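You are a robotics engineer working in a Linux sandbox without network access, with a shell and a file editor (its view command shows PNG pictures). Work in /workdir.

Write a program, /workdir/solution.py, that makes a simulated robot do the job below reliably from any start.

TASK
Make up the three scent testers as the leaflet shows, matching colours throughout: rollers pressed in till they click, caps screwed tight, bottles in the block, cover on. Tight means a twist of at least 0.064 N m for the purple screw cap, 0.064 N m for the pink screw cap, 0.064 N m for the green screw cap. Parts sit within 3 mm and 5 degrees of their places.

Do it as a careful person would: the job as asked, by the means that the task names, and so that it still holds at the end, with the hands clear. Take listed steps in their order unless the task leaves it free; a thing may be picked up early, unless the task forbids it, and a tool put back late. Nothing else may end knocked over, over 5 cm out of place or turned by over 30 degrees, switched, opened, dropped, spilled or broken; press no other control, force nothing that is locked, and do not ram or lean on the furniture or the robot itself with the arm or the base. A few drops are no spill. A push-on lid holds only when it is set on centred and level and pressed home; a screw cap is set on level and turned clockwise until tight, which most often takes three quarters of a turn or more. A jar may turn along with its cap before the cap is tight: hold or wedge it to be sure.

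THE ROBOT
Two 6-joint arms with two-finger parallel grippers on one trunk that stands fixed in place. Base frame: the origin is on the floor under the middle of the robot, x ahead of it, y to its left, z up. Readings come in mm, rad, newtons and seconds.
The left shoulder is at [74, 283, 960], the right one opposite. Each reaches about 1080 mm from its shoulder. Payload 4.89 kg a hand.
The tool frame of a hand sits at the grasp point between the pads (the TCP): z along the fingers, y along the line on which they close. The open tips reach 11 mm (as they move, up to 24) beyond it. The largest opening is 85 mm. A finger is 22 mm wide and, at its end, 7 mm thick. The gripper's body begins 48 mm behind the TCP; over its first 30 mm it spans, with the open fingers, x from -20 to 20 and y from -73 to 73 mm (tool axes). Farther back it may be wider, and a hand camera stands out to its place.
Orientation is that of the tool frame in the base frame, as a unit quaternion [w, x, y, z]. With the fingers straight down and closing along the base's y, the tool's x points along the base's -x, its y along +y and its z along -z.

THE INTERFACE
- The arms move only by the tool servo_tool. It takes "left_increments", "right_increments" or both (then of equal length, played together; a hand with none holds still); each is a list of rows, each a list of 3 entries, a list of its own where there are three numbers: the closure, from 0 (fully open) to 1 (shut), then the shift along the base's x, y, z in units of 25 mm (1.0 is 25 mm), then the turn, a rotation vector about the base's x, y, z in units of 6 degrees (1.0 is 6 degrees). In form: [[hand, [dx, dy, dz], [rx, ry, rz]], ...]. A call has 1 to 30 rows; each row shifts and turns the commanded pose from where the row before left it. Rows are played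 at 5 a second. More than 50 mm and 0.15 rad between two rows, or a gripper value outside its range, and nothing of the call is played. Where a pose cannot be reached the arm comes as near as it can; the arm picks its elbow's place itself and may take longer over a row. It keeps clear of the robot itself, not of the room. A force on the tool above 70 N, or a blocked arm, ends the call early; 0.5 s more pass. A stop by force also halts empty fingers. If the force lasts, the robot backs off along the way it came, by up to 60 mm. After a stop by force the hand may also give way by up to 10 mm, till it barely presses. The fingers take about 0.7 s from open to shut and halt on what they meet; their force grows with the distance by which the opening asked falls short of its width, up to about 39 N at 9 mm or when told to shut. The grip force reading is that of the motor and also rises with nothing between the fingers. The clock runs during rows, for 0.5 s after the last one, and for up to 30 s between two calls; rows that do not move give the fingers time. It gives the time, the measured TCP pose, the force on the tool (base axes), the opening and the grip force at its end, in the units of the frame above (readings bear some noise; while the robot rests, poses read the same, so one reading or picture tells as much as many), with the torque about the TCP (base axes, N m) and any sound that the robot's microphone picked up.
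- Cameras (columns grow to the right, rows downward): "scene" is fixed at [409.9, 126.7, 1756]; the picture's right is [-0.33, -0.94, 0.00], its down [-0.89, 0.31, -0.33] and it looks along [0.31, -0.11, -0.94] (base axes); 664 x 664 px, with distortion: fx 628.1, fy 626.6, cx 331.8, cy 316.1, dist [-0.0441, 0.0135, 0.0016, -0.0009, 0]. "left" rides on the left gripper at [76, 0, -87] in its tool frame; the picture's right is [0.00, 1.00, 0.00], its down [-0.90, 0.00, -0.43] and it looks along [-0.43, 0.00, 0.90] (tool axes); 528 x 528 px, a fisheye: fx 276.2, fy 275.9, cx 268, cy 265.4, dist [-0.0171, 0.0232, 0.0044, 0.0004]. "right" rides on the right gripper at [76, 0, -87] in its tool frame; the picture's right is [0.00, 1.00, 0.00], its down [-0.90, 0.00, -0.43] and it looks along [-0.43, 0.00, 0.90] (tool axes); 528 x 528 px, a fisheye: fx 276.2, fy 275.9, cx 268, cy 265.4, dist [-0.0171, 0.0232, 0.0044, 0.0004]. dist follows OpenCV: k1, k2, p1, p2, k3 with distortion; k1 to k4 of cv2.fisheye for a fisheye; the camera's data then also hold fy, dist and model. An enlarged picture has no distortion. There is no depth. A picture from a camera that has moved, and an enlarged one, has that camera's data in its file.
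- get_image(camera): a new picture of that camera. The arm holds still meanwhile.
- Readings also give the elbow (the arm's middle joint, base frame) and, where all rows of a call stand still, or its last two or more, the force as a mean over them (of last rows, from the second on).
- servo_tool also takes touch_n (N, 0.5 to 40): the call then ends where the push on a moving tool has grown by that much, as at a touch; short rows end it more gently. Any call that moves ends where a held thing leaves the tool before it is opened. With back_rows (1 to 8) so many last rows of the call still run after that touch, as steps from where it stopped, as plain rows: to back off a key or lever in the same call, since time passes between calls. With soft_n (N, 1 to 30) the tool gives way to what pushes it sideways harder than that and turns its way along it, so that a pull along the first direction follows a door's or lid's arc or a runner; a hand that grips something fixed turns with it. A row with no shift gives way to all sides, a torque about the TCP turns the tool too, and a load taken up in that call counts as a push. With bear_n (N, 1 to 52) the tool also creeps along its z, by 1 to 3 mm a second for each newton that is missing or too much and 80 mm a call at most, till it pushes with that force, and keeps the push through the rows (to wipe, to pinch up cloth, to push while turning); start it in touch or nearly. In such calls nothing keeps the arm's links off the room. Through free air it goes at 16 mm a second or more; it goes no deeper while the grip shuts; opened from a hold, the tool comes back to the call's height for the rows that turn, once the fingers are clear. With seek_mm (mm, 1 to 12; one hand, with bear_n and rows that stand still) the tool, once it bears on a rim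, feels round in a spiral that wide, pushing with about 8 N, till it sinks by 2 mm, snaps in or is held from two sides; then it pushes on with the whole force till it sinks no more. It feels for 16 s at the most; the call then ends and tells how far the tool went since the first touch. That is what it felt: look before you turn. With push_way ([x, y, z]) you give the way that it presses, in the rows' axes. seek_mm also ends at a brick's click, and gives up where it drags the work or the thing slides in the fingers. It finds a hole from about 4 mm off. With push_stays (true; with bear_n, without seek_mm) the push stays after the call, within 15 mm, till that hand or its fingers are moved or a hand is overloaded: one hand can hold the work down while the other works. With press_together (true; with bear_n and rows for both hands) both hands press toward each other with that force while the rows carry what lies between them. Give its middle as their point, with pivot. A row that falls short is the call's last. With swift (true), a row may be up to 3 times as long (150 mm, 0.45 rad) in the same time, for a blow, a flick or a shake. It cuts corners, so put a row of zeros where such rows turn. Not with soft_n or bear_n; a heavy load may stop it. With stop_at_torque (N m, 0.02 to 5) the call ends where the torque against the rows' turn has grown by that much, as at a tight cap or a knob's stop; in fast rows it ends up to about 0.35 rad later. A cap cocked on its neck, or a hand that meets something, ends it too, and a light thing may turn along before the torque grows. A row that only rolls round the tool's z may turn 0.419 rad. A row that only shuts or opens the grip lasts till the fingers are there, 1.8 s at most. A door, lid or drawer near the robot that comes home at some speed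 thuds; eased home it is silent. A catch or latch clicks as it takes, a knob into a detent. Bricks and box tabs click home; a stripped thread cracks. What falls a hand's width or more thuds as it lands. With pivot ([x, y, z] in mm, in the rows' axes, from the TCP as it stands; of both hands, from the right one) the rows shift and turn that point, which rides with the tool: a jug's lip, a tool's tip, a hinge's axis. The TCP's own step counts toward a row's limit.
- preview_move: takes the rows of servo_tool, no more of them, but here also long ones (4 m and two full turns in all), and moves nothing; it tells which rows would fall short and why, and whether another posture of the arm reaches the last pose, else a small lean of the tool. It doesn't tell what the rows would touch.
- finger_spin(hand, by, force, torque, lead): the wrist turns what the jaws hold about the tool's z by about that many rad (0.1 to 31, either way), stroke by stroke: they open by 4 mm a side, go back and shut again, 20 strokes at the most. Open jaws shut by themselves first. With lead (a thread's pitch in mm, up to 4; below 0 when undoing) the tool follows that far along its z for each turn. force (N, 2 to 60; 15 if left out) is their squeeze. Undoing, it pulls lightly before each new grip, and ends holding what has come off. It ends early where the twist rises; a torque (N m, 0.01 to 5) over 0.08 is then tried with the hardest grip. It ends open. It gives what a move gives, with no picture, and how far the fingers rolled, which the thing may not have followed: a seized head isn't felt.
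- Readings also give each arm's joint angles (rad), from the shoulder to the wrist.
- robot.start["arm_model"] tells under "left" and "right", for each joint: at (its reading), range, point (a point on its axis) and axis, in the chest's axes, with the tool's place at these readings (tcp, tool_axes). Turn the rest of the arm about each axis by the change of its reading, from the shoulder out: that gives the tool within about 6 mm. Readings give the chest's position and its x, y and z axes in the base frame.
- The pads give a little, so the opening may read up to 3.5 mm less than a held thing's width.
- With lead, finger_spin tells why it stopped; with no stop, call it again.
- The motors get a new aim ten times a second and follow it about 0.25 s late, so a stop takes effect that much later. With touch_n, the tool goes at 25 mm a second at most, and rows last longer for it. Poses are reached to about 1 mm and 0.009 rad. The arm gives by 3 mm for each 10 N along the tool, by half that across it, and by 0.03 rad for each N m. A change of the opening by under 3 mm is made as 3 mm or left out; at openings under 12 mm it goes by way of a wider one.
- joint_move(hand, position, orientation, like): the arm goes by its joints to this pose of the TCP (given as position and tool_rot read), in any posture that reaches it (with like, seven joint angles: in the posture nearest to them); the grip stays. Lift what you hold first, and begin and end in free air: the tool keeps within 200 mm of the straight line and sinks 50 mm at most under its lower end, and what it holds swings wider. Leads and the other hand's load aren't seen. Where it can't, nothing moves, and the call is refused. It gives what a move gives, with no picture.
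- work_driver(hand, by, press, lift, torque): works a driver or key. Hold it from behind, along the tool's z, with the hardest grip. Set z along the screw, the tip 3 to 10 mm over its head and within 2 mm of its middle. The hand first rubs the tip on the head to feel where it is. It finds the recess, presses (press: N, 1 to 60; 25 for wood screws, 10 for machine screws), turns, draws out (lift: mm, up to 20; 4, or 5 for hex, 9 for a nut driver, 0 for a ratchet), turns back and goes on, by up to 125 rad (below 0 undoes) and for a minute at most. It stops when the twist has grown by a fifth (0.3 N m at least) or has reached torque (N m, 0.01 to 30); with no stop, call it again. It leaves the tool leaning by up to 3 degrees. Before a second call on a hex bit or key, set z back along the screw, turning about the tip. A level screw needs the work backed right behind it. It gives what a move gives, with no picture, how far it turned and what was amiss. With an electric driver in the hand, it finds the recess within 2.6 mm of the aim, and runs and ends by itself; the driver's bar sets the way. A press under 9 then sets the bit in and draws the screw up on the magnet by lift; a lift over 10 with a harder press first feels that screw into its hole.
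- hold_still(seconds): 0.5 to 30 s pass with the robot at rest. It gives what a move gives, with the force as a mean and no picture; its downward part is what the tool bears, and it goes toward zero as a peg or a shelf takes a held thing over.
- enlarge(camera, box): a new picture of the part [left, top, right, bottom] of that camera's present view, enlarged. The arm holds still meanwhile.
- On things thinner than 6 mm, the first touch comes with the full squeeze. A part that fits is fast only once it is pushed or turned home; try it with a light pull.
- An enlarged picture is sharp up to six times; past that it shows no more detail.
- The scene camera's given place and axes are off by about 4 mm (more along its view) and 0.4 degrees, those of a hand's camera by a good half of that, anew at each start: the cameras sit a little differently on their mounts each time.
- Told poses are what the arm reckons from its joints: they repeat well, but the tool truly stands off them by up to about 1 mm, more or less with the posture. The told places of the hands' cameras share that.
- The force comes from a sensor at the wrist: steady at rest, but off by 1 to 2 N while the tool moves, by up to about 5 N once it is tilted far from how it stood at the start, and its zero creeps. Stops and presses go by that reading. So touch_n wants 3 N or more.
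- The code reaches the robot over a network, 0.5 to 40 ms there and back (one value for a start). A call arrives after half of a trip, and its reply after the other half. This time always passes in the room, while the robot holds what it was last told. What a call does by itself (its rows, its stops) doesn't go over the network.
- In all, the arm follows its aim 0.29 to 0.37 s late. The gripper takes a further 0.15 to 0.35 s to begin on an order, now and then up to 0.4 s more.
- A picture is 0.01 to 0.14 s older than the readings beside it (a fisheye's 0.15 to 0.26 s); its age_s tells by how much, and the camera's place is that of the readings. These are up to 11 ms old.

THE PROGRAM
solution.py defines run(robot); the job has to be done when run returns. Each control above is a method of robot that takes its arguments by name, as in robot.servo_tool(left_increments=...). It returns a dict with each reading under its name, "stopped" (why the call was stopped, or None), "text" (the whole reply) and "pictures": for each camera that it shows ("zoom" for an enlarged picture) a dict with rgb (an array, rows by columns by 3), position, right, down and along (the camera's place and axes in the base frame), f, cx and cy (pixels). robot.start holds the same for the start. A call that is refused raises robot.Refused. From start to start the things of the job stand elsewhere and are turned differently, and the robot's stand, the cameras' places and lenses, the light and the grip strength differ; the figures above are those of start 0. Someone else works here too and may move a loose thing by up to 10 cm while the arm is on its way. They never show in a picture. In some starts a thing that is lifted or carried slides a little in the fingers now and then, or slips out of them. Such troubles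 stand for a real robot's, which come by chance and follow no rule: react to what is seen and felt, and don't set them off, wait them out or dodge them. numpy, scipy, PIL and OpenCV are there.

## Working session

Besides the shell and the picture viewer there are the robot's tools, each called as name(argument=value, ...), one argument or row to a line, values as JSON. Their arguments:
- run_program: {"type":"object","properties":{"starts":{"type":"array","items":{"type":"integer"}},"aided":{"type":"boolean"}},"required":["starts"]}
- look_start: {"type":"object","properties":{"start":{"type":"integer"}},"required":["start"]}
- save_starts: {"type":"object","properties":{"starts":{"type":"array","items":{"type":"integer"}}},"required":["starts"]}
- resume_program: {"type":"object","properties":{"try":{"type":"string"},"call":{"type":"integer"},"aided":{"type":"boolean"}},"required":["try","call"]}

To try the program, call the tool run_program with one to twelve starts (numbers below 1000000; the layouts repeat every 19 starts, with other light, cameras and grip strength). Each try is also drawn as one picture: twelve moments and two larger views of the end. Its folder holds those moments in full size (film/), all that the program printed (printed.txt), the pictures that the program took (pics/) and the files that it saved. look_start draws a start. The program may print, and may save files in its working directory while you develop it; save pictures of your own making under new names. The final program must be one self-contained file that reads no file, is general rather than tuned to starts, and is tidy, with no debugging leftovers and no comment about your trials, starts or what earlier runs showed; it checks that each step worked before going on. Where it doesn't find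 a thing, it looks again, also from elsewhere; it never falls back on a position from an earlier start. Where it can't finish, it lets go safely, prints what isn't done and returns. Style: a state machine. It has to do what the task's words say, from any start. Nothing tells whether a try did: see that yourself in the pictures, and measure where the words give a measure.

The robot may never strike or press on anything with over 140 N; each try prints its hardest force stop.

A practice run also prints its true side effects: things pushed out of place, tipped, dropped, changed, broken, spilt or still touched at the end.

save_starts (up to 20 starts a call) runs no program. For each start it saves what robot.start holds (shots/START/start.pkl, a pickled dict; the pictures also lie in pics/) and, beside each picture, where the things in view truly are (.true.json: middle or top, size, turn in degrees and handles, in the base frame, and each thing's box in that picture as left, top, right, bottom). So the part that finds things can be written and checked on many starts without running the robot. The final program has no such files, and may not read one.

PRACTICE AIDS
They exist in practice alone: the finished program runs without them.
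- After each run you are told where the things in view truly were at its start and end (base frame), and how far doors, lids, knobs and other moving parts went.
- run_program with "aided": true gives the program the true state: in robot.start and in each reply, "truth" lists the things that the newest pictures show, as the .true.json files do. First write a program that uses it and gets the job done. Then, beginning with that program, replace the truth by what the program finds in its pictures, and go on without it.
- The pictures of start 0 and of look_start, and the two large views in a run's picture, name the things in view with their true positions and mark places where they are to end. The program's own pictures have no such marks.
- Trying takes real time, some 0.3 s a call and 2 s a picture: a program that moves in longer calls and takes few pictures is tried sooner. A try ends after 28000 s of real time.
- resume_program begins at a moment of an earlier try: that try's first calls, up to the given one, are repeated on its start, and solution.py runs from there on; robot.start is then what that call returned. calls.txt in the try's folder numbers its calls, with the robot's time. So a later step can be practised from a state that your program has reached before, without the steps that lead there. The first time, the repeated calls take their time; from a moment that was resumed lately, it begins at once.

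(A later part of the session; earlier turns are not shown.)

```bash
cd /workdir && ls runs/043_start111 runs/043_start111/pics | head -20; ls runs/043_start111/pics | wc -l; cat src/c_vision.py
```

```text
runs/043_start111:
calls.txt
film
film.png
pics
printed.txt
solution.py

runs/043_start111/pics:
000_left.json
000_left.png
000_right.json
000_right.png
000_scene.json
000_scene.png
006_zoom.json
006_zoom.png
009_zoom.json
009_zoom.png
013_zoom.json
650


# ---------------------------------------------------------------------------------------------- seeing

HOLLOW = 0.1        # log contrast from which the end of a cap counts as open
COVER_BEVEL = 0.7   # how far inside its sides the cover's top is seen to end


def ramp(*values):
    """+1 where all the values are well over zero, -1 where one is well under."""
    return np.clip(np.minimum.reduce(values), -1, 1).astype(np.float32)


class View:
    """An enlarged (distortion-free) picture, with the pose of its camera."""

    def __init__(self, picture, camera):
        self.rgb, self.f, self.camera = picture["rgb"], picture["f"], camera
        self.centre = np.array([picture["cx"], picture["cy"]])
        self.clear = np.ones(self.rgb.shape[:2], np.uint8)

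    def project(self, points):
        v = self.camera.local(points)
        return self.centre + self.f * v[..., :2] / np.maximum(v[..., 2:], 1)

    def on_level(self, pixel, height):
        ray = self.camera.R @ np.append(pixel - self.centre, self.f)
        return self.camera.p + ray * (height - self.camera.p[2]) / min(ray[2], -1e-6)

    def shows(self, point):
        u, v = self.project(point).astype(int)
        return 0 <= v < self.clear.shape[0] and 0 <= u < self.clear.shape[1] and bool(self.clear[v, u])

    def sample(self, image, points):
        """An image's values at rows and columns of points."""
        return cv2.remap(image, np.float32(self.project(points)), None, cv2.INTER_LINEAR)

    def hide(self, points):
        """Disregard what lies behind the convex body with these corners."""
        outline = cv2.convexHull(self.project(points).astype(np.int32))
        cv2.fillConvexPoly(self.clear, outline, 0)
        cv2.polylines(self.clear, [outline], True, 0, 5)

    def flatten(self, image, frame, half, step):
        """The image as it would lie in the xy plane of a frame, out to half each way; rows follow y."""
        corners = np.array([[-1, -1], [1, -1], [1, 1], [-1, 1]], np.float32)
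        pixels = self.project(frame.at(np.column_stack([corners * 40, np.zeros(4)]))).astype(np.float32)
        warp = cv2.getPerspectiveTransform((corners * 40 + half) / np.float32(step), pixels)
        return cv2.warpPerspective(image, warp, (int(2 * half / step),) * 2,
                                   flags=cv2.INTER_LINEAR | cv2.WARP_INVERSE_MAP, borderMode=cv2.BORDER_REPLICATE)

    @cached_property
    def tones(self):
        """Log ratios of red to green and of green to blue, and log brightness."""
        red, green, blue = cv2.split(np.log(cv2.GaussianBlur(self.rgb.astype(np.float32), (0, 0), 0.9) + 8))
        return red - green - 0.02, green - blue - 0.04, (red + green + blue) / 3

    @cached_property
    def warmth(self):
        """Log saturation toward the bench's own hue, which the clear cover lowers."""
        a, b, _ = self.tones
        return np.log(np.maximum(a + 0.6 * b, 0) + 0.08)

    @cached_property
    def looks(self):
        """For each look, a map from -1 (surely not) to +1 (surely so)."""
        a, b, light = self.tones
        bench = (a > 0.08) & (b > 0.3 * a) & (b < 1.2 * a) & (light > 4)
        usual_warmth, usual_light = ((np.median(self.warmth[bench]), np.median(light[bench]))
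                                     if bench.mean() > 0.03 else (-0.6, 4.9))
        shaded = np.minimum((usual_light - 0.8 - light) / 0.2, 0.5)   # lit by the red bench alone, colours look redder
        green = (0.8 * np.maximum(shaded, 0) * np.clip(b - 0.2, 0, 0.5) - a - 0.14) / 0.08
        violet, blue = (0.2 * a - b - 0.07) / 0.06, (-b - 0.55 * a - 0.1) / 0.04
        plain = np.minimum(-green, -violet)
        maps = {"green": ramp(green, b / 0.05),
                "purple": ramp(violet, np.maximum(blue, shaded), (a + 0.02) / 0.05),
                "pink": ramp(violet, -blue, (a - 0.08) / 0.05),
                "wood": ramp((b - 1.25 * a - 0.04) / 0.05, (b - 0.16) / 0.05, plain, (a + 0.03) / 0.04),
                "pale": ramp((usual_warmth - 0.62 - self.warmth) / 0.3, plain, (light - usual_light + 1) / 0.2),
                "glass": 0.5 * ramp(np.maximum((usual_light - 0.7 - light) / 0.2, (b - 0.42) / 0.08), plain),
                "bench": ramp((a - 0.06) / 0.04, (1.3 * a - b) / 0.04, plain)}
        return {look: value * self.clear for look, value in maps.items()}

    def blobs(self, colour, least):
        """Centres of the patches of a colour with at least that many pixels."""
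        mask = cv2.morphologyEx(np.uint8(self.looks[colour] > 0.3), cv2.MORPH_OPEN, np.ones((3, 3), np.uint8))
        _, _, stats, centres = cv2.connectedComponentsWithStats(mask)
        return centres[1:][stats[1:, cv2.CC_STAT_AREA] >= least]

    def paint(self, pieces):
        """Lay convex pieces over the picture, the first on top; gives for each look [agreement, pixels]."""
        free, sums = self.clear.copy(), {}
        for look, points in pieces:
            pixels = self.project(points)
            left, top = np.maximum(pixels.min(0), 0).astype(int)
            right, bottom = np.minimum(pixels.max(0) + 2, free.shape[::-1]).astype(int)
            if right <= left or bottom <= top:
                continue
            window = free[top:bottom, left:right]
            mask = np.zeros_like(window)
            cv2.fillConvexPoly(mask, cv2.convexHull(np.int32((pixels - (left, top)) * 16)), 1, shift=4)
            mask &= window
            window -= mask
            if look:
                count = cv2.countNonZero(mask)
                mean = cv2.mean(self.looks[look][top:bottom, left:right], mask)[0]
                sums[look] = sums.get(look, 0) + np.array([mean * count, count])
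        return sums

    def in_order(self, pieces):
        """Pieces from near to far, with those that lie flat on a surface last."""
        return sorted(pieces, key=lambda piece: (np.ptp(piece[1][:, 2]) < 0.01,
                                                 np.linalg.norm(piece[1].mean(0) - self.camera.p)))

    def agreement(self, things, company=()):
        """For each look of the things, how well it is seen (-1 to 1), if their company leaves enough of it in sight."""
        pieces = [(look if part in things else None, points)
                  for part in {*things, *company} for look, points in part.pieces()]
        pixel = np.linalg.norm(things[0].middle - self.camera.p) / self.f
        return {look: total / count for look, (total, count) in self.paint(self.in_order(pieces)).items()
                if count * pixel ** 2 > 25}


def fit(views, pieces, frame, steps, finest):
    """Vary pieces in the axes of a frame, by steps that shrink, till they explain some pictures best.

    Gives the six numbers of the change, and the agreement summed in square mm."""
    orders = [[(look, frame.local(points)) for look, points in view.in_order(pieces)] for view in views]

    def judge(x):
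        varied = frame.varied(x)
        return sum(total for view, order in zip(views, orders)
                   for total, _ in view.paint([(look, varied.at(points)) for look, points in order]).values())

    x, scale = np.zeros(6), 1.0
    best = judge(x)
    while scale >= finest:
        before = best
        for axis, sign in itertools.product(np.flatnonzero(steps), (1, -1)):
            for _ in range(3):
                trial = x + np.eye(6)[axis] * sign * scale * steps[axis]
                score = judge(trial)
                if score <= best:
                    break
                x, best = trial, score
        if best - before < 0.002 * abs(best) + 1:
            scale /= 2
    return x, best * (views[0].camera.local(frame.p)[2] / views[0].f) ** 2


def fit_edges(model, spread, reaches):
    """Find the six numbers x that lay straight edges on rising slopes of the pictures.

    model(x) lists (image, pixels on the edges, pixels further along them, pixels beside them on the high side).
    Gives x and the share of the points that have a slope right under them."""
    x, spread = np.zeros(6), np.maximum(spread, 1e-5)
    for reach in reaches:
        found, offsets = [], np.arange(-reach, reach + 0.1, 0.5)
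        for image, on, further, beside in model(x):
            normal = (further - on)[:, ::-1] * [1, -1]
            normal *= (np.sign(np.sum((beside - on) * normal, 1)) / np.linalg.norm(normal, axis=1))[:, None]
            track = np.float32(on[:, None] + offsets[:, None] * normal[:, None])
            profile = cv2.remap(image, track, None, cv2.INTER_LINEAR, borderMode=cv2.BORDER_REPLICATE)
            slope = cv2.GaussianBlur(np.gradient(profile, axis=1), (13, 5), 2, sigmaY=1)
            weight = np.maximum(slope - 0.7 * slope.max(1, keepdims=True), 0)
            weight *= abs(offsets - offsets[slope.argmax(1), None]) < 4
            seen = weight.sum(1) > 0
            found.append((on + (weight @ offsets / (weight.sum(1) + 1e-9))[:, None] * normal, normal, seen))

        def misses(x):
            return np.concatenate([np.sum((part[1] - edge) * normal, 1)[seen]
                                   for part, (edge, normal, seen) in zip(model(x), found)])

        x = least_squares(lambda x: np.append(misses(x) * 5 / reach, x / spread), x, loss="soft_l1", x_scale=spread).x
    return x, np.sum(abs(misses(x)) < 2) / sum(len(seen) for _, _, seen in found)


def edge_points(*edges):
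    """Points on straight edges (from, to, outward, count), further along them, and beside them."""
    on = np.concatenate([np.linspace(a, b, n) for a, b, _, n in edges])
    along = np.concatenate([[unit(np.subtract(b, a))] * n for a, b, _, n in edges])
    return np.array([on, on + along, on + np.concatenate([[out] * n for _, _, out, n in edges])])


def camera_mount(pictures):
    """The camera's true pose on the hand, from pictures of the open finger on the -y and on the +y side."""
    outline = edge_points(((9.5, 44, 9.85), (9.5, 47.8, 9.85), (0, 0, 1), 8),
                          ((-6, 42.66, 11), (6, 42.66, 11), (0, -1, 0), 14),
                          ((-11, 42.71, 4), (-11, 42.71, -22), (0, -1, 0), 24),
                          ((11, 49.27, 6.5), (11, 49.27, 3), (0, 1, 0), 6))
    reds = [np.float32(picture["rgb"][..., 0]) for picture in pictures]

    def model(x):
        return [(red, *View(picture, CAMERA.varied(x)).project(outline * [1, side, 1]))
                for red, picture, side in zip(reds, pictures, (-1, 1))]

    x, share = fit_edges(model, (3, 3, 3, 0.005, 0.005, 0.005), (60, 25, 10, 5))
    return CAMERA.varied(x), share


def find_rectangle(view, image, kind, near, half, allowed):
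    """Search round a place for the top face of a box that is lower in the image than its surroundings.

    Gives the box's pose and the contrast along its outline, from 0 to 1."""
    length, width, height = SHAPES[kind].size
    step, best = 2.0, (0.0, None)
    grid = np.stack(np.meshgrid(*[np.arange(int(2 * half / step)) * step - half] * 2, 0), -1)[:, :, 0]
    for yaw in np.arange(0, 180, 3) * DEG:
        frame = upright(near, yaw, BENCH + height)
        flat, score = view.flatten(image, frame, half, step), 0
        for axis, across, run in ((0, width, (int(length / step) | 1, 1)), (1, length, (1, int(width / step) | 1))):
            rise = cv2.blur(np.clip((np.roll(flat, -2, axis) - np.roll(flat, 2, axis)) / 0.3, -1, 1), run)
            shift = int(across / 2 / step)
            score = score + (np.roll(rise, -shift, axis) - np.roll(rise, shift, axis)) * (0.3, 0.2)[axis]
        score *= allowed(frame.at(grid))
        peak = np.unravel_index(score.argmax(), score.shape)
        if score[peak] > best[0]:
            best = score[peak], upright(frame.at(grid[peak]), yaw)
    return best[1], best[0]


def trace_cover(view, pose, spread):
    """The cover's pose refined from the long sides and the near end of its top; None unless all three are found."""
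    x, y, z = np.array(SHAPES["cover"].size) / (2, 2, 1) - (0, COVER_BEVEL, 0)
    end = np.sign(pose.local(view.camera.p)[0])
    edges = [edge_points(((-x + 3, s * y, z), (x - 3, s * y, z), (0, s, 0), 40)) for s in (-1, 1)]
    edges.append(edge_points(((end * x, -y + 3, z), (end * x, y - 3, z), (end, 0, 0), 30)))
    edges = [edge[:, [view.shows(point) for point in pose.at(edge[0])]] for edge in edges]
    if min(edge.shape[1] for edge in edges) < 6:
        return None
    scale = view.f / np.linalg.norm(pose.at([0, 0, z]) - view.camera.p)
    change, _ = fit_edges(lambda v: [(view.warmth, *view.project(pose.varied(v).at(np.hstack(edges))))],
                          spread, [max(mm * scale, 4) for mm in (7, 3, 1.2)])
    pose = pose.varied(change)
    sides = [view.sample(view.warmth, pose.at([on + 1.5 * (out - on), on - 1.5 * (out - on)])) for on, _, out in edges]
    return pose if all(np.median(outside - inside) > 0.3 for outside, inside in sides) else None


def block_outline(eye):
    """Points on the edges at which the bright wood of the block's top ends, as seen from a place in its frame."""
    edges = []
    for axis, sign in itertools.product((0, 1), (-1, 1)):
        out, along = sign * np.eye(3)[axis], np.eye(3)[1 - axis]
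        half, run = np.array(SHAPES["block"].size)[[axis, 1 - axis]] / 2 - LEDGE
        slant, middle = (eye @ out - half) / (eye[2] - BLOCK_TOP), half * out + BLOCK_TOP * UP
        if not -LEDGE / (BLOCK_TOP - COVER_SEAT) < slant < 0.1:   # else the ledge, just as bright, adjoins
            edges.append((middle - (run - 2) * along, middle + (run - 2) * along, -out, int(run)))
    for x in HOLES:
        edges.append(((x - 14, STRIP_Y + 3, BLOCK_TOP), (x + 14, STRIP_Y + 3, BLOCK_TOP), (0, 1, 0), 14))
        edges += [((x + 16 * s, STRIP_Y - 2, BLOCK_TOP), (x + 16 * s, STRIP_Y + 2, BLOCK_TOP), (s, 0, 0), 6)
                  for s in (-1, 1)]
        for angle in np.arange(0, 360, 10) * DEG:
            rim = [x, 0, BLOCK_TOP] + HOLE_RADIUS * heading(angle)
            edges.append((rim, rim + heading(angle + np.pi / 2), heading(angle), 1))
    return edge_points(*edges)


def trace_block(view, block):
    """Put the block exactly in place, by its colours and then by its edges; tells whether it was seen there."""
    with in_thought([block]):
        settle(view, block, 0.06)
        rough, shares = block.pose, list(view.agreement(block.group()).values())
        for _, points in pieces_of(block)[len(COLOURS):]:
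            view.hide(points)
    if len(shares) < 2 or np.mean(shares) < 0.2:
        return False
    outline = block_outline(rough.local(view.camera.p))
    outline = outline[:, [view.shows(point) for point in rough.at(outline[2])]]
    if outline.shape[1] >= 40:
        green, scale = np.float32(view.rgb[..., 1]), view.f / np.linalg.norm(rough.p - view.camera.p)
        change, share = fit_edges(lambda x: [(green, *view.project(rough.varied(x).at(outline)))],
                                  (1, 1, 0, 0, 0, 0.02), [max(mm * scale, 3) for mm in (2.2, 1.1)])
        if share > 0.6:
            block.put(rough.varied(change))
            return True
    if np.mean(shares) > 0.45:
        block.put(rough)
    return np.mean(shares) > 0.45


def pieces_of(thing):
    return [piece for part in thing.group() for piece in part.pieces()]


def settle(view, thing, finest=0.03):
    """Slide and turn a thing on the bench till it fits the picture; gives the agreement in square mm."""
    frame = upright(thing.middle, bearing(thing.pose.R[:, 2 if thing.lying else 0]), thing.middle[2])
    yaw_step = 0.03 if thing.kind == "block" else 0.2 * thing.lying
    change, area = fit([view], pieces_of(thing), frame, (3, 3, 0, 0, 0, yaw_step), finest)
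    thing.put(frame.varied(change) @ frame.inverse() @ thing.pose)
    return area


def is_seen(view, thing, expected):
    """Whether the picture bears out a round part; its glass will do for a bottle that was expected there."""
    shares = view.agreement(thing.group())
    if expected and shares.get("glass", 0) > 0.08 and shares.get(thing.colour, 0) > -0.6:
        return True
    if thing.kind == "bottle" and unit(view.camera.p - thing.middle) @ thing.pose.R[:, 2] > np.cos(13 * DEG):
        return False   # too little of its label shows from straight above
    return (shares.get(thing.colour, -1) > (0 if expected else 0.25 if thing.kind == "bottle" else 0.35)
            and shares.get("pale", 1) > -0.4 and shares.get("glass", 1) > 0)


def identify(view, things, place, tumbled, expected=False):
    """Put that one of some round parts in place which explains the picture near a place best, and give it; or None.

    Bottles are taken to stand and other parts to lie, unless they may have tumbled."""
    def rough(thing, pose):
        thing.put(pose)
        return fit([view], pieces_of(thing), pose, np.zeros(6), 2)[1]

    best = 0, None, None
    for thing in things:
        with in_thought([thing]):
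            starts = [thing.pose] * expected
            for poses in resting_poses(thing.kind, place)[:1 + tumbled]:
                starts += sorted(poses, key=partial(rough, thing))[-1 - len(poses) // 8:]
            for pose in starts:
                thing.put(pose)
                start, area = thing.middle, settle(view, thing, 0.12)
                if area > best[0] and np.linalg.norm(thing.middle - start) < 16 and is_seen(view, thing, expected):
                    best = area, thing, thing.pose
    _, thing, pose = best
    if thing:
        thing.put(pose)
        settle(view, thing)
    return thing


def evidence(views, thing):
    """How much of several pictures a round part explains, in square mm; zero unless two of them bear it out."""
    if sum(view.agreement(thing.group()).get(thing.colour, -1) > 0.35 for view in views) < 2:
        return 0
    return fit(views, pieces_of(thing), thing.pose, np.zeros(6), 2)[1]


def pinpoint(views, thing, near, company):
    """Put a round part in whatever pose near a place suits several pictures best; gives the evidence for it."""
    def refined(pose, finest):
        thing.put(pose)
        frame = Pose(thing.middle, pose.R)
        pieces = [(look or "pale", points) for look, points in pieces_of(thing)]   # a roller's ball is pale too
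        change, area = fit(views, pieces, frame, (3, 3, 3, 0.2, 0.2, 0), finest)
        pose = frame.varied(change) @ frame.inverse() @ pose
        return area, Pose(pose.p, leaning(bearing(pose.R[:, 2]), np.arccos(np.clip(pose.R[2, 2], -1, 1))))

    span = np.arange(-100, 101, 4)
    grid = upright(near).at(box(span, span, np.arange(6, 110, 4))).reshape(len(span), -1, 3)
    votes = sum(view.sample(cv2.blur(view.looks[thing.colour], (25, 25)), grid) for view in views)
    place = grid.reshape(-1, 3)[votes.argmax()]
    for view, (_, points) in itertools.product(views, [piece for other in company for piece in other.pieces()]):
        if view.camera.local(points.mean(0))[2] < view.camera.local(place)[2] - 8:
            view.hide(points)
    thing.put(Pose())
    heights = [points[:, 2].mean() for look, points in pieces_of(thing) if look == thing.colour]
    tilts = range(15, 100 if thing.kind == "roller" else 180, 25)   # a roller does not stay on its ball
    poses = [Pose(place, leaning(yaw * DEG, tilt * DEG)).backed(height)
             for height in heights for tilt in tilts for yaw in range(0, 360, 30)]
    for count, finest in ((12, 2), (3, 0.5), (1, 0.1), (1, 0.03)):
        tried = sorted((refined(pose, finest) for pose in poses), key=lambda result: -result[0])
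        poses = [pose for _, pose in tried[:count]]
    thing.put(poses[0])
    if thing.kind == "cap":
        orient_cap(views, thing)
    return evidence(views, thing)


def block_guesses(view):
    """Poses of the block that suit a purple and a green patch, as its marks or as the parts in its outer holes."""
    for (height, aside), purple, green in itertools.product(((BLOCK_TOP, -STRIP_Y), (40, 0), (75, 0)),
                                                            view.blobs("purple", 10), view.blobs("green", 10)):
        ends = np.array([view.on_level(pixel, BENCH + height) for pixel in (purple, green)])
        if abs(np.linalg.norm(ends[1] - ends[0]) - np.ptp(HOLES)) < 12:
            yield upright(ends.mean(0), bearing(ends[1] - ends[0])) @ Pose([0, aside, 0])


def end_contrast(view, cap):
    """Which end of a cap faces the camera (0 foot, 1 top) and how much its rim differs from the inside; or None."""
    facing = unit(view.camera.p - cap.middle) @ cap.pose.R[:, 2]
    if abs(facing) < 0.33:
        return None
    end, shifts = int(facing > 0), box(*[np.linspace(-1.2, 1.2, 7)] * 2, (0,))[:, None]
    rim, within = (view.sample(view.tones[2], cap.pose.at(rings((end * cap.shape.size[2], radius)) + shifts))
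                   for radius in (9.6, 7.5))
    return end, abs(rim - within).mean(1).min()


def turn_over(cap):
    """Swap the two ends of a cap."""
    middle = Pose(cap.middle, cap.pose.R @ turn([np.pi, 0, 0]))
    cap.put(middle.backed(cap.shape.size[2] / 2))


def orient_cap(views, cap):
    """Turn a cap end for end if most pictures show its opening at the top end, or none at the foot."""
    hollow = HOLLOW if cap.lying else 2 * HOLLOW   # shadows fall on an end that faces up
    ends = filter(None, (end_contrast(view, cap) for view in views))
    if sum(1 if end == (contrast > hollow) else -1 for end, contrast in ends) > 0:
        turn_over(cap)


def find_limits(views):
    """The x of the bench's near edge and the pose of the leaflet's foot, a long pale edge; or None."""
    step, half = 3.0, 600
    places = np.arange(int(2 * half / step)) * step - half

    def mosaic(images, frame):
        weights = [view.flatten(np.float32(np.pad(view.clear[1:-1, 1:-1], 1)), frame, half, step) for view in views]
        total = sum(view.flatten(image, frame, half, step) * w for view, image, w in zip(views, images, weights))
        return np.where(sum(weights) > 0.5, total, np.nan) / (sum(weights) + 1e-6)

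    frame = upright((850, 0))
    bench = np.nan_to_num(mosaic([view.looks["bench"] for view in views], frame))[abs(places) < 350]
    edge = frame.p[0] + places[np.cumsum(np.median(bench, 0))[places < 100].argmin()]
    lines = []
    for yaw in np.arange(-12, 13) * DEG:
        frame = upright((edge + 300, 0), yaw)
        flat = mosaic([view.warmth for view in views], frame)
        fall = np.clip(np.nan_to_num(np.roll(flat, 2, 1) - np.roll(flat, -2, 1)) / 0.8, -1, 1)
        line = cv2.blur(fall, (1, int(LEAFLET_WIDTH / step))) * (abs(places) < 180)
        merit = line - 0.002 * places - 0.002 * np.maximum(abs(places) - 150, 0)[:, None] - (line < 0.5)
        row, column = np.unravel_index(merit.argmax(), line.shape)
        lines.append((merit[row, column], line[row, column], upright(frame.at([places[column], places[row], 0]), yaw)))
    _, contrast, foot = max(lines, key=lambda line: line[0])
    return (edge, foot) if contrast >= 0.5 else None
```

View /workdir/runs/043_start111/film.png

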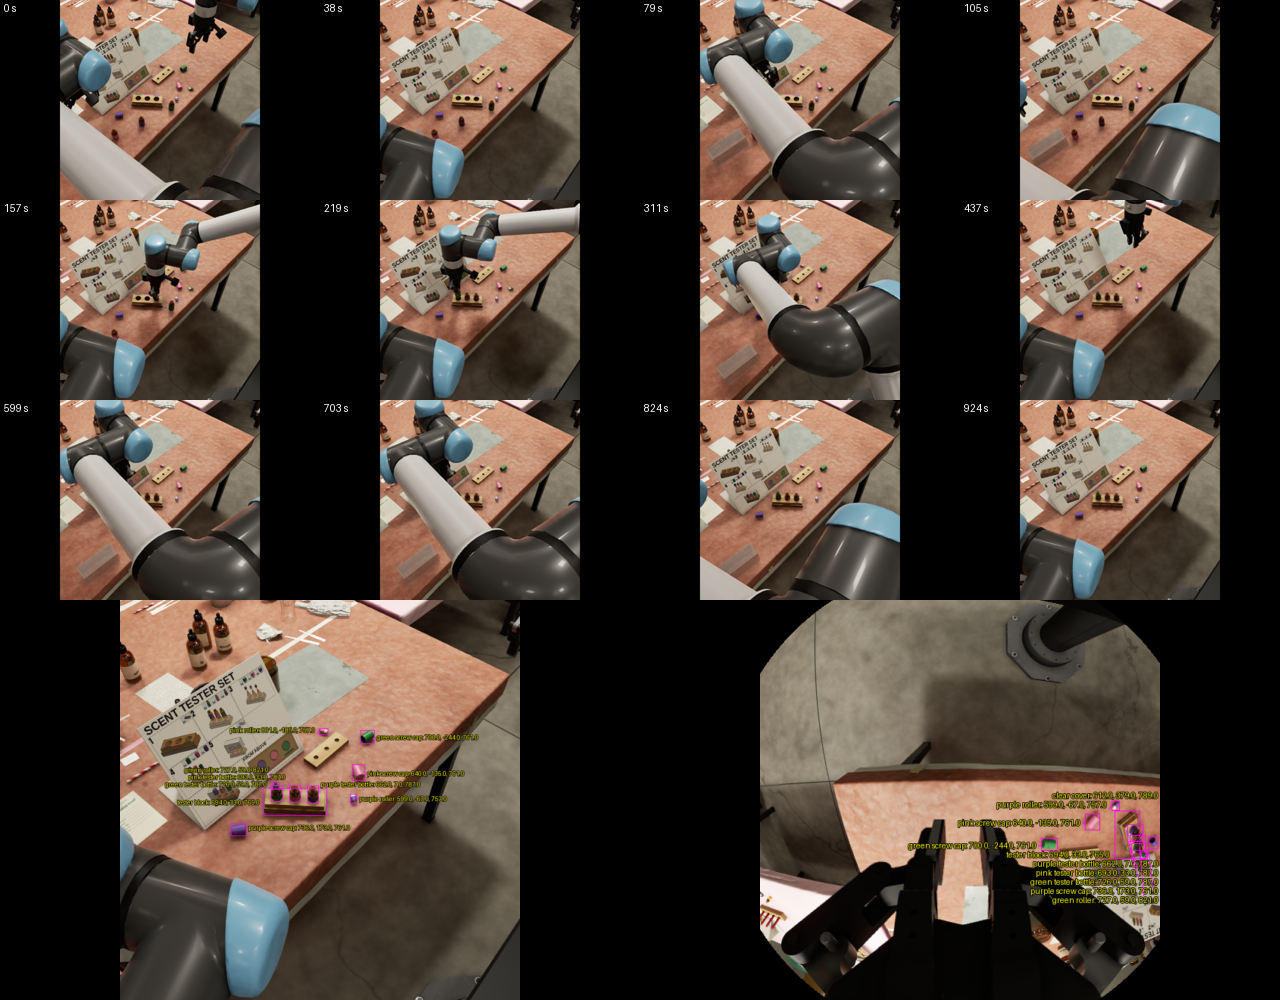

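```bash
cd /workdir && cat dev/pv.py; ls runs/043_start111/pics | grep png | tr '\n' ' ' | sed 's/_zoom.png//g' | cut -c1-900; echo; sed -n 1,40p runs/043_start111/calls.txt | cut -c1-110
```

```text
import sys,json,os; sys.path.insert(0,'/workdir/dev')
from sh import *
def pics(run,rng=None):
    d=glob.glob('/workdir/runs/%s*/pics'%run)[0]; out=[]
    for f in sorted(os.listdir(d)):
        if f.endswith('zoom.json') and (rng is None or int(f[:3]) in rng):
            j=json.load(open(d+'/'+f)); j['rgb']=cv2.imread(d+'/'+f[:-4]+'png')[...,::-1].copy()
            R=Rotation.from_matrix(np.column_stack([j[k] for k in('right','down','along')])).as_matrix()
            v=View(j,Pose(j['position'],R)); v.call=int(f[:3]); v.run=run; v.tag=''; v.things=[]; out.append(v)
    return out
if __name__=='__main__':
    save('/tmp/a.png',grid([show(v,False) for v in pics(sys.argv[1],eval(sys.argv[2]))],int(sys.argv[3]),int(sys.argv[4])))
000_left.png 000_right.png 000_scene.png 006 009 013 015 022 024 028 031 037 040 044 046 049 050 053 054 057 058 060 064 065 066 067 068 069 070 071 072 073 076 080 081 082 083 084 087 091 093 097 098 103 113 126 135 148 157 173 183 196 199 200 201 202 203 205 209 210 211 212 216 220 221 222 223 225 228 229 230 231 232 233 236 239 240 242 245 249 250 251 252 254 257 258 259 260 261 262 264 268 269 271 274 277 278 279 280 283 286 287 288 289 290 291 293 296 297 300 303 306 307 308 309 311 315 316 317 318 319 320 322 325 326 328 331 335 336 337 338 340 343 344 345 346 347 348 350 354 355 357 360 363 364 365 366 368 372 373 374 376 379 380 381 382 383 385 388 389 390 391 392 393 394 396 400 402 404 407 410 411 412 413 415 419 420 421 422 423 424 426 429 430 432 435 439 440 441 442 444 447 448 449 450 451 452 454 457 458 460 464 467 468 469 470 472 475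 476 477 478 479 480 482 485 486 488 492

1 1.3 s servo_tool
2 2.6 s servo_tool
3 5.5 s servo_tool
4 8.0 s servo_tool
5 8.0 s enlarge
6 10.9 s servo_tool
7 10.9 s enlarge
8 15.1 s servo_tool
9 18.4 s servo_tool
10 18.4 s enlarge
11 21.3 s servo_tool
12 21.3 s enlarge
13 23.0 s servo_tool
14 24.3 s servo_tool
15 28.4 s servo_tool
16 31.7 s servo_tool
17 31.7 s enlarge
18 34.6 s servo_tool
19 34.6 s enlarge
20 38.4 s servo_tool
21 41.7 s servo_tool
22 41.7 s enlarge
23 44.6 s servo_tool
24 44.6 s enlarge
25 46.3 s servo_tool
26 47.6 s servo_tool
27 51.3 s servo_tool
28 54.2 s servo_tool
29 54.2 s enlarge
30 57.2 s servo_tool
31 57.2 s enlarge
32 60.9 s servo_tool
33 63.8 s servo_tool
34 63.8 s enlarge
35 66.7 s servo_tool
36 66.7 s enlarge
37 70.5 s servo_tool
38 70.5 s enlarge
39 70.6 s enlarge
40 72.7 s servo_tool
```

```bash
cd /workdir && cat src/d_arm.py; cat dev/st.py | head -40; ls dev shots | head -80
```

```text
# ---------------------------------------------------------------------------------------------- moving

STILL = (np.zeros(3), np.zeros(3))
STRIDE, STRIDE_ANGLE = 42.0, 0.14   # the most that one row shifts and turns


class Arm:
    """One arm with its hand and camera."""

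    def __init__(self, robot, name):
        self.robot, self.name, self.side = robot, name, SIDES[name]
        self.home = Pose([480, 450 * self.side, 1050], tool(np.pi))
        self.mount, self.riders, self.grip = CAMERA, [], None
        self.closure, self.steady, self.sounds = 0.0, True, []
        self.note(robot.start)

    @property
    def load(self):
        return self.riders[0] if self.riders else None

    def note(self, reply):
        axes = Rotation.from_quat(np.roll(reply[f"{self.name}_tool_rot"], -1)).as_matrix()
        self.pose = Pose(reply[f"{self.name}_position"], axes)
        self.width = reply[f"{self.name}_grip_width"]
        self.force = np.array(reply[f"{self.name}_force"])
        self.twist = reply[f"{self.name}_ft_torque"][2]
        if reply.get("heard"):
            self.sounds.append(str(reply["heard"]))

    def balls(self):
        hand = self.pose.at(np.vstack([box(*np.linspace(*limits, 3).T) for limits in hand_boxes(int(self.width))]))
        return np.vstack([link_balls(posture(self.side, self.pose).joints), np.insert(hand, 3, 6, axis=1)])

    def held(self):
        """The balls of what the hand holds, in tool axes."""
        balls = np.vstack([np.zeros((0, 4)), *(part.balls() for load in self.riders for part in load.group())])
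        return np.column_stack([self.pose.local(balls[:, :3]), balls[:, 3]])

    def play(self, steps, **options):
        """Run steps (shift, turn); gives why they were stopped, or None. A load that got away is trouble."""
        rows = [[self.closure, (shift / 25).tolist(), (angle / (6 * DEG)).tolist()] for shift, angle in steps]
        self.steady = len(steps) > 1 and steps[-1] is steps[-2] is STILL
        for first in range(0, len(rows), 30):
            reply = self.robot.servo_tool(**{f"{self.name}_increments": rows[first:first + 30]}, **options)
            self.note(reply)
            load = self.load
            if load and self.width < self.grip.width / 2:
                load.put(None)
                raise Trouble(f"the {load} slipped out of the fingers")
            if reply["stopped"]:
                self.steady = False
                return reply["stopped"]
        return None

    def steps(self, poses, stride=STRIDE):
        steps = []
        for before, after in zip([self.pose, *poses], poses):
            shift, angle = after.p - before.p, turn_between(before.R, after.R)
            count = int(max(np.linalg.norm(shift) / stride, np.linalg.norm(angle) / STRIDE_ANGLE)) + 1
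            steps += [(shift / count, angle / count)] * count
        return steps

    def follow(self, poses):
        """Pass through poses in free air and come to rest."""
        stopped = self.play(self.steps(poses) + [STILL, STILL])
        if stopped:
            raise Trouble(f"the {self.name} arm was {stopped}")
        self.check_arrival(poses[-1])

    def rise(self, height):
        """Go straight up from where the hand may be pressing on something."""
        goal = self.pose.moved(height * UP)
        self.play(self.steps([goal], 16))
        self.follow([goal])

    def check_arrival(self, goal):
        if np.linalg.norm(goal.p - self.pose.p) + 100 * np.linalg.norm(turn_between(self.pose.R, goal.R)) > 12:
            raise Trouble(f"the {self.name} arm fell short")

    def feel(self, goal, stride=3.0, touch=4.0):
        """Go straight to a pose unless something is touched; tells whether it was."""
        touched = bool(self.play(self.steps([goal], stride), touch_n=touch))
        if not touched:
            self.check_arrival(goal)
        return touched

    def approach(self, goal):
        """Like feel, but slowing down and making up for its errors toward the end."""
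        way = unit(goal.p - self.pose.p)
        for short, stride in ((10.4, 5.5), (5.2, 3.2), (0, 3.2)):
            if (goal.p - self.pose.p) @ way > short + 2 and self.feel(goal.moved(-short * way), stride):
                return True
        return False

    def bear(self, force):
        """Push along the fingers."""
        self.play([STILL] * 6, bear_n=force)

    def open_to(self, width):
        self.closure = 1 - width / OPEN
        self.play([STILL])

    def picture(self, window):
        if not self.steady:
            self.play([STILL, STILL])
        return self.robot.enlarge(camera=self.name, box=[int(edge) for edge in window])["pictures"]["zoom"]

    def view(self, window):
        """An enlarged picture of a window of the camera's view, in which the hand itself is disregarded."""
        picture = self.picture(window)
        axes = Rotation.from_matrix(np.column_stack([picture[key] for key in ("right", "down", "along")])).as_matrix()
        hand = Pose(self.pose.p, axes @ CAMERA.R.T)
        view = View(picture, hand @ self.mount)
        for corners in hand_corners(round(self.width))[:9]:
            view.hide(hand.at(corners))
        return view

    def look(self, point, radius):
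        """A view of what lies within a radius of a point."""
        x, y, z = (self.pose @ self.mount).local(point)
        half = np.clip(FISHEYE_F * np.arctan(radius / np.linalg.norm([x, y, z])), 44, 170)
        centre = FISHEYE_CENTRE + FISHEYE_F * np.arctan2(np.hypot(x, y), z) * unit([x, y])
        centre = np.clip(centre, half, FISHEYE_SIZE - half)
        return self.view([*(centre - half), *(centre + half)])
import sys; sys.path.insert(0,'/workdir/dev')
from sh import *
def studies(run):
    out=[]
    for d in pickle.load(open(glob.glob('/workdir/runs/%s*/studies.pkl'%run)[0],'rb')):
        V=[]
        for e in d['views']:
            v=View(dict(rgb=cv2.imdecode(e['png'],1),f=e['f'],cx=e['centre'][0],cy=e['centre'][1]),Pose(*e['camera']))
            v.clear=np.unpackbits(e['clear'])[:v.clear.size].reshape(v.clear.shape); v.run=run; v.tag=''; v.call=d['call']; V.append(v)
        T={}
        for k,c,p,b in d['thing']:
            t=Thing(k,c); t.offset=Pose(*p); t.base=T.get(b); T[str(t)]=t
            if t.base: t.base.riders.append(t)
        for v in V: v.things=list(T.values())
        d['V'],d['t']=V,list(T.values())[0]; out.append(d)
    return out
dev:
b1.py
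b2.py
b9.py
b9s.py
c1.py
cal.pkl
cal.py
cal2.pkl
cal2.py
col.pkl
col.py
col2.py
col3.py
cv1.py
ds.py
e1.py
e10.py
e11.py
e12.py
e2.py
e3.py
e4.py
e5.py
e6.py
e7.py
e8.py
e9.py
ed.py
final_034.py
final_043.py
h1.py
h2.py
h3.py
h4.py
haze.py
inject.py
inject2.py
inject3.py
k2.py
k3.py
k4.py
k5.py
k6.py
lg.sh
lib0.py
m1.py
m2.py
m3.py
m4.py
meas.py
near.py
p1.py
p2.py
p3.py
pv.py
restore.py
sh.py
src_034
src_043
st.py
st2.py
sum.sh
t1.py
t2.py
t3.py
t4.py
t5.py
t6.py
t7.py
tail.py
truth.pkl
w1.py

shots:
0
1
10
11
12
```

```bash
cd /workdir && python3 dev/pv.py 043_start111 "(6,9,13,15,37,46,183,196,199,200,220,236)" 4 330
```

```text
(no output)
```

View /tmp/a.png

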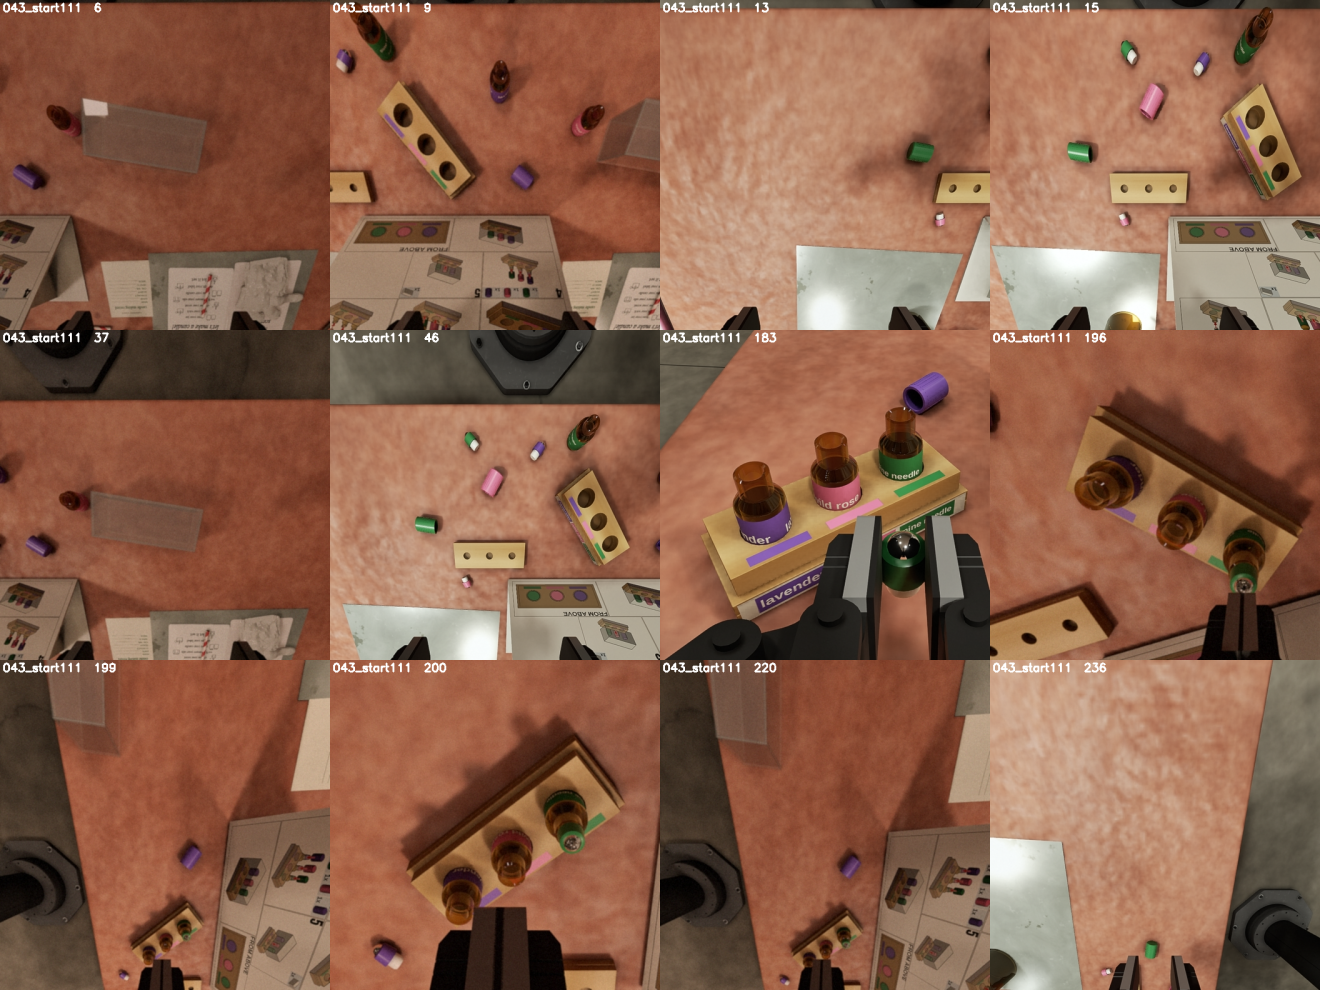

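```bash
cd /workdir && cat dev/sh.py | head -60; sed -n 1,200p src/a_geometry.py | grep -n -E "LEAFLET|^[A-Z_, ]+ = " | head -50; ls -d runs/*start* | sed 's/.*start//' | sort -n | uniq | wc -l; ls shots | wc -l; cat runs/043_start111/pics/006_zoom.json | tr -d '\n ' | cut -c1-500; du -sh runs
```

```text
import sys,pickle,glob; sys.path.insert(0,'/workdir/dev')
from ds import save,grid
exec(''.join(open('/workdir/src/'+f).read() for f in('a_geometry.py','b_hand.py','c_vision.py','d_arm.py','e_planning.py')))
np.set_printoptions(precision=1,suppress=True,linewidth=200)
NAMES={'bottle':'%s tester bottle','cap':'%s screw cap','roller':'%s roller','block':'tester block','cover':'clear cover','rack':'roller rack'}
def tname(t): return NAMES[t.kind]%t.colour if t.colour else NAMES[t.kind]
def shots(run):
    out=[]
    for d in pickle.load(open(glob.glob('/workdir/runs/%s*/shots.pkl'%run)[0],'rb')):
        v=View(dict(rgb=cv2.imdecode(d['png'],1),f=d['f'],cx=d['centre'][0],cy=d['centre'][1]),Pose(*d['camera']))
        v.clear=np.unpackbits(d['clear'])[:v.clear.size].reshape(v.clear.shape); T={}
        for k,c,p,b in d['things']:
            t=Thing(k,c); T[str(t)]=t; t.put(p and Pose(*p),T.get(b))
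        v.things=list(T.values()); v.tag=d['tag']; v.call=d['call']; v.truth=d['truth']; v.hand=Pose(*d['hand'][:2]); v.width=d['hand'][2]; v.run=run; out.append(v)
    return out
def draw(im,v,pieces,col=(0,255,255)):
    for look,P in pieces: cv2.polylines(im,[cv2.convexHull(np.int32(v.project(P)*16))],True,col,1,cv2.LINE_AA,4)
def show(v,overlay=True):
    im=v.rgb.copy()
    if overlay:
        im[v.clear==0]=im[v.clear==0]*.8+[0,0,40]
        for t in v.things:
            if t.pose: draw(im,v,t.pieces() or [(0,t.corners()[1::2])])
    cv2.putText(im,'%s %s %d'%(v.run,v.tag,v.call),(4,18),0,.6,(255,255,255),2); return im
if __name__=='__main__':
    S=[v for v in shots(sys.argv[1]) if v.call in eval(sys.argv[2])]
    save('/tmp/a.png',grid([show(v,len(sys.argv)<6) for v in S],int(sys.argv[3]),int(sys.argv[4])))
17:DEG = np.pi / 180
18:UP = np.array([0.0, 0.0, 1.0])
19:BENCH = 750.0                           # height of the bench top
20:COLOURS = ("purple", "pink", "green")   # in the order of the block's holes
127:BLOCK_TOP, HOLE_FLOOR, COVER_SEAT = 30.0, 8.0, 16.0                     # heights over the block's foot
128:MOUTH, ROLLER_SEAT, CAP_REST, CAP_HOME = 58.0, 50.0, 51.0, 46.5         # heights over a bottle's foot
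129:HOLES, HOLE_RADIUS = (-42.0, 0.0, 42.0), 13.05                          # along the block
130:LEDGE = 4.0                                                             # round the block, for the cover to sit on
131:STRIP_Y = -18.6                                                         # the block's colour marks, beside its holes
132:NAME_PLATE = box((-72, 72), (-27,), (0, COVER_SEAT))                    # the block's side that names the scents
133:LEAFLET_WIDTH = 330.0
137:SHAPES = {
154:SUNK = {"bottle": BLOCK_TOP - HOLE_FLOOR, "roller": MOUTH - ROLLER_SEAT}   # how much of a seated part is out of sight
176:TOP_GRIP, BODY_GRIP = Grip(CAP_HOME + 19, 22.4, 31, 0), Grip(8, 24.8, 50, 78)   # on a tester's cap and on its bottle
177:BY_THE_LABEL = grips(14, 24.8, 34, (90, -90, 62, -62, 120, -120), asides=(0, 14, -14))
178:GRIPS = {
65
19
{"position":[749.5,389.8,1107.0],"right":[0.0002,1.0,-0.001],"down":[0.9028,0.0001,0.43],"along":[0.43,-0.001,-0.9028],"f":305.4,"cx":263.8,"cy":445.7,"age_s":0.214}
6.8G	runs
```

```bash
cd /workdir && grep -n -A22 "def set_limits" src/e_planning.py; sed -n 1,60p dev/tail.py
```

```text
99:    def set_limits(self, edge, leaflet):
100-        """Take the leaflet's face, and a wall before the clutter behind it, as things to keep away from."""
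101-        across, up = np.meshgrid(np.linspace(-0.48, 0.48, 18) * LEAFLET_WIDTH, np.linspace(0, 0.98, 14))
102-        depth = np.interp(up.ravel(), (0, 0.3, 1), (17, 36, 99))
103-        face = np.column_stack([depth, across.ravel(), 239 * up.ravel(), np.full(up.size, 20)])
104-        wall = np.insert(box((190,), np.arange(-800, 801, 50), np.arange(20, 221, 50)), 3, 40, axis=1)
105-        self.edge, self.leaflet, self.backdrop = edge, leaflet, np.vstack([face, wall])
106-        self.backdrop[:, :3] = leaflet.at(self.backdrop[:, :3])
107-
108-    def in_bounds(self, points):
109-        """Whether points lie over the part of the bench that is worked on."""
110-        local = self.leaflet.local(points)
111-        return (points[..., 0] > self.edge - 5) & (local[..., 0] < np.where(abs(local[..., 1]) < 230, 0, 110))
112-
113-    def seat(self, thing):
114-        if thing.kind == "bottle":
115-            return Seat(self.block, Pose([HOLES[COLOURS.index(thing.colour)], 0, HOLE_FLOOR]), SUNK["bottle"])
116-        if thing.kind == "cover":
117-            return Seat(self.block, Pose(UP * COVER_SEAT), 70.0)
118-        return Seat(self.bottles[thing.colour], Pose(UP * CAP_REST), 7.0 if thing.kind == "roller" else 22.5)
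119-
120-    @contextmanager
121-    def assembled(self, apart=None, only=None):


# ================================================================ development aids
import pickle, time, builtins
np.set_printoptions(precision=1, suppress=True, linewidth=220)
NAMES={'bottle':'%s tester bottle','cap':'%s screw cap','roller':'%s roller','block':'tester block','cover':'clear cover','rack':'roller rack'}
_fe=fit_edges
def fit_edges(m,s,r):
    x,sh=_fe(m,s,r); Dev.share=sh; return x,sh
_tb=trace_block
def trace_block(v,b):
    Dev.share=-1; return _tb(v,b)
class Dev:
    truth={}; fresh=set(); clock=0; calls=0; job=None; shots=[]; tag=''
def tname(t): return NAMES[t.kind]%t.colour if t.colour else NAMES[t.kind]
LOG=[]
def say(*a): LOG.append(' '.join(map(str,('%4.0f #%d'%(Dev.clock,Dev.calls),*a))))
def print(*a): say(*a); builtins.print(*a)
class Spy:
    def __init__(s,r): s.r=r; s.start=r.start; s.Refused=r.Refused; s.note(r.start)
    def note(s,r):
        Dev.clock=r.get('clock',Dev.clock)
        if r.get('pictures') and r.get('truth') is not None:
            Dev.fresh={t['name'] for t in r['truth']}
            for t in r['truth']:
                old=Dev.truth.get(t['name']); Dev.truth[t['name']]=t
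                th=Dev.job and next((x for x in Dev.job.world.things if tname(x)==t['name']),None)
                if old and th and th.base is None and np.linalg.norm(np.subtract(old['centre'],t['centre']))>8 and (th.pose is None or np.linalg.norm(th.middle-t['centre'])>8):
                    say('   ** truth moved',t['name'],old['centre'],'->',t['centre'],t['yaw'],t['tilt'])
        return r
    def servo_tool(s,**k):
        r=s.note(s.r.servo_tool(**k)); Dev.calls+=1
        ex=[l for l in r['text'].split('\n') if l and not l.startswith(('clock','left_','right_','chest','left joints','right joints'))]
        h='left' if 'left_increments' in k else 'right'
        ex=[e for e in ex if not e.startswith('hardest')]
        if any('leant' in e for e in ex): builtins.print(Dev.calls,ex)
        if ex : say('   !!',['touch' if 'as was asked' in e else e[:200] for e in ex],r[h+'_position'],r[h+'_force'])
        return r
    def enlarge(s,**k):
        Dev.calls+=1; return s.note(s.r.enlarge(**k))
def err(t):
    T=Dev.truth.get(tname(t))
    if not T or tname(t) not in Dev.fresh or t.pose is None: return ''
    if t.lying: y=wrap(bearing(t.pose.R[:,2])+np.pi*(t.kind=='cap')-T['yaw']*DEG)/DEG
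    elif t.colour: y=0
    else: y=(wrap(bearing(t.pose.R[:,0])-T['yaw']*DEG)/DEG+90)%180-90
    return 'err %s %.0f tilt %s'%(t.middle-T['centre'],y,T['tilt'])
def keep(tag,view,things,arm):
    Dev.shots.append(dict(tag=tag,call=Dev.calls,png=cv2.imencode('.jpg',view.rgb,[1,97])[1],f=view.f,centre=view.centre,camera=(view.camera.p,view.camera.R),clear=np.packbits(view.clear),
        hand=(arm.pose.p,arm.pose.R,arm.width),things=[(t.kind,t.colour,t.pose and (t.pose.p,t.pose.R),isinstance(t.base,Thing) and str(t.base)) for t in things],truth={n:Dev.truth[n] for n in Dev.fresh}))
_view=Arm.view
def view(arm,w):
    Dev.view=_view(arm,w); Dev.arm=arm; return Dev.view
Arm.view=view
def wrapm(name,after=None,before=None):
    f=getattr(Job,name,None)
    if not f: return
    def g(job,*a,**k):
        if before: before(job,*a)
        r=None
```

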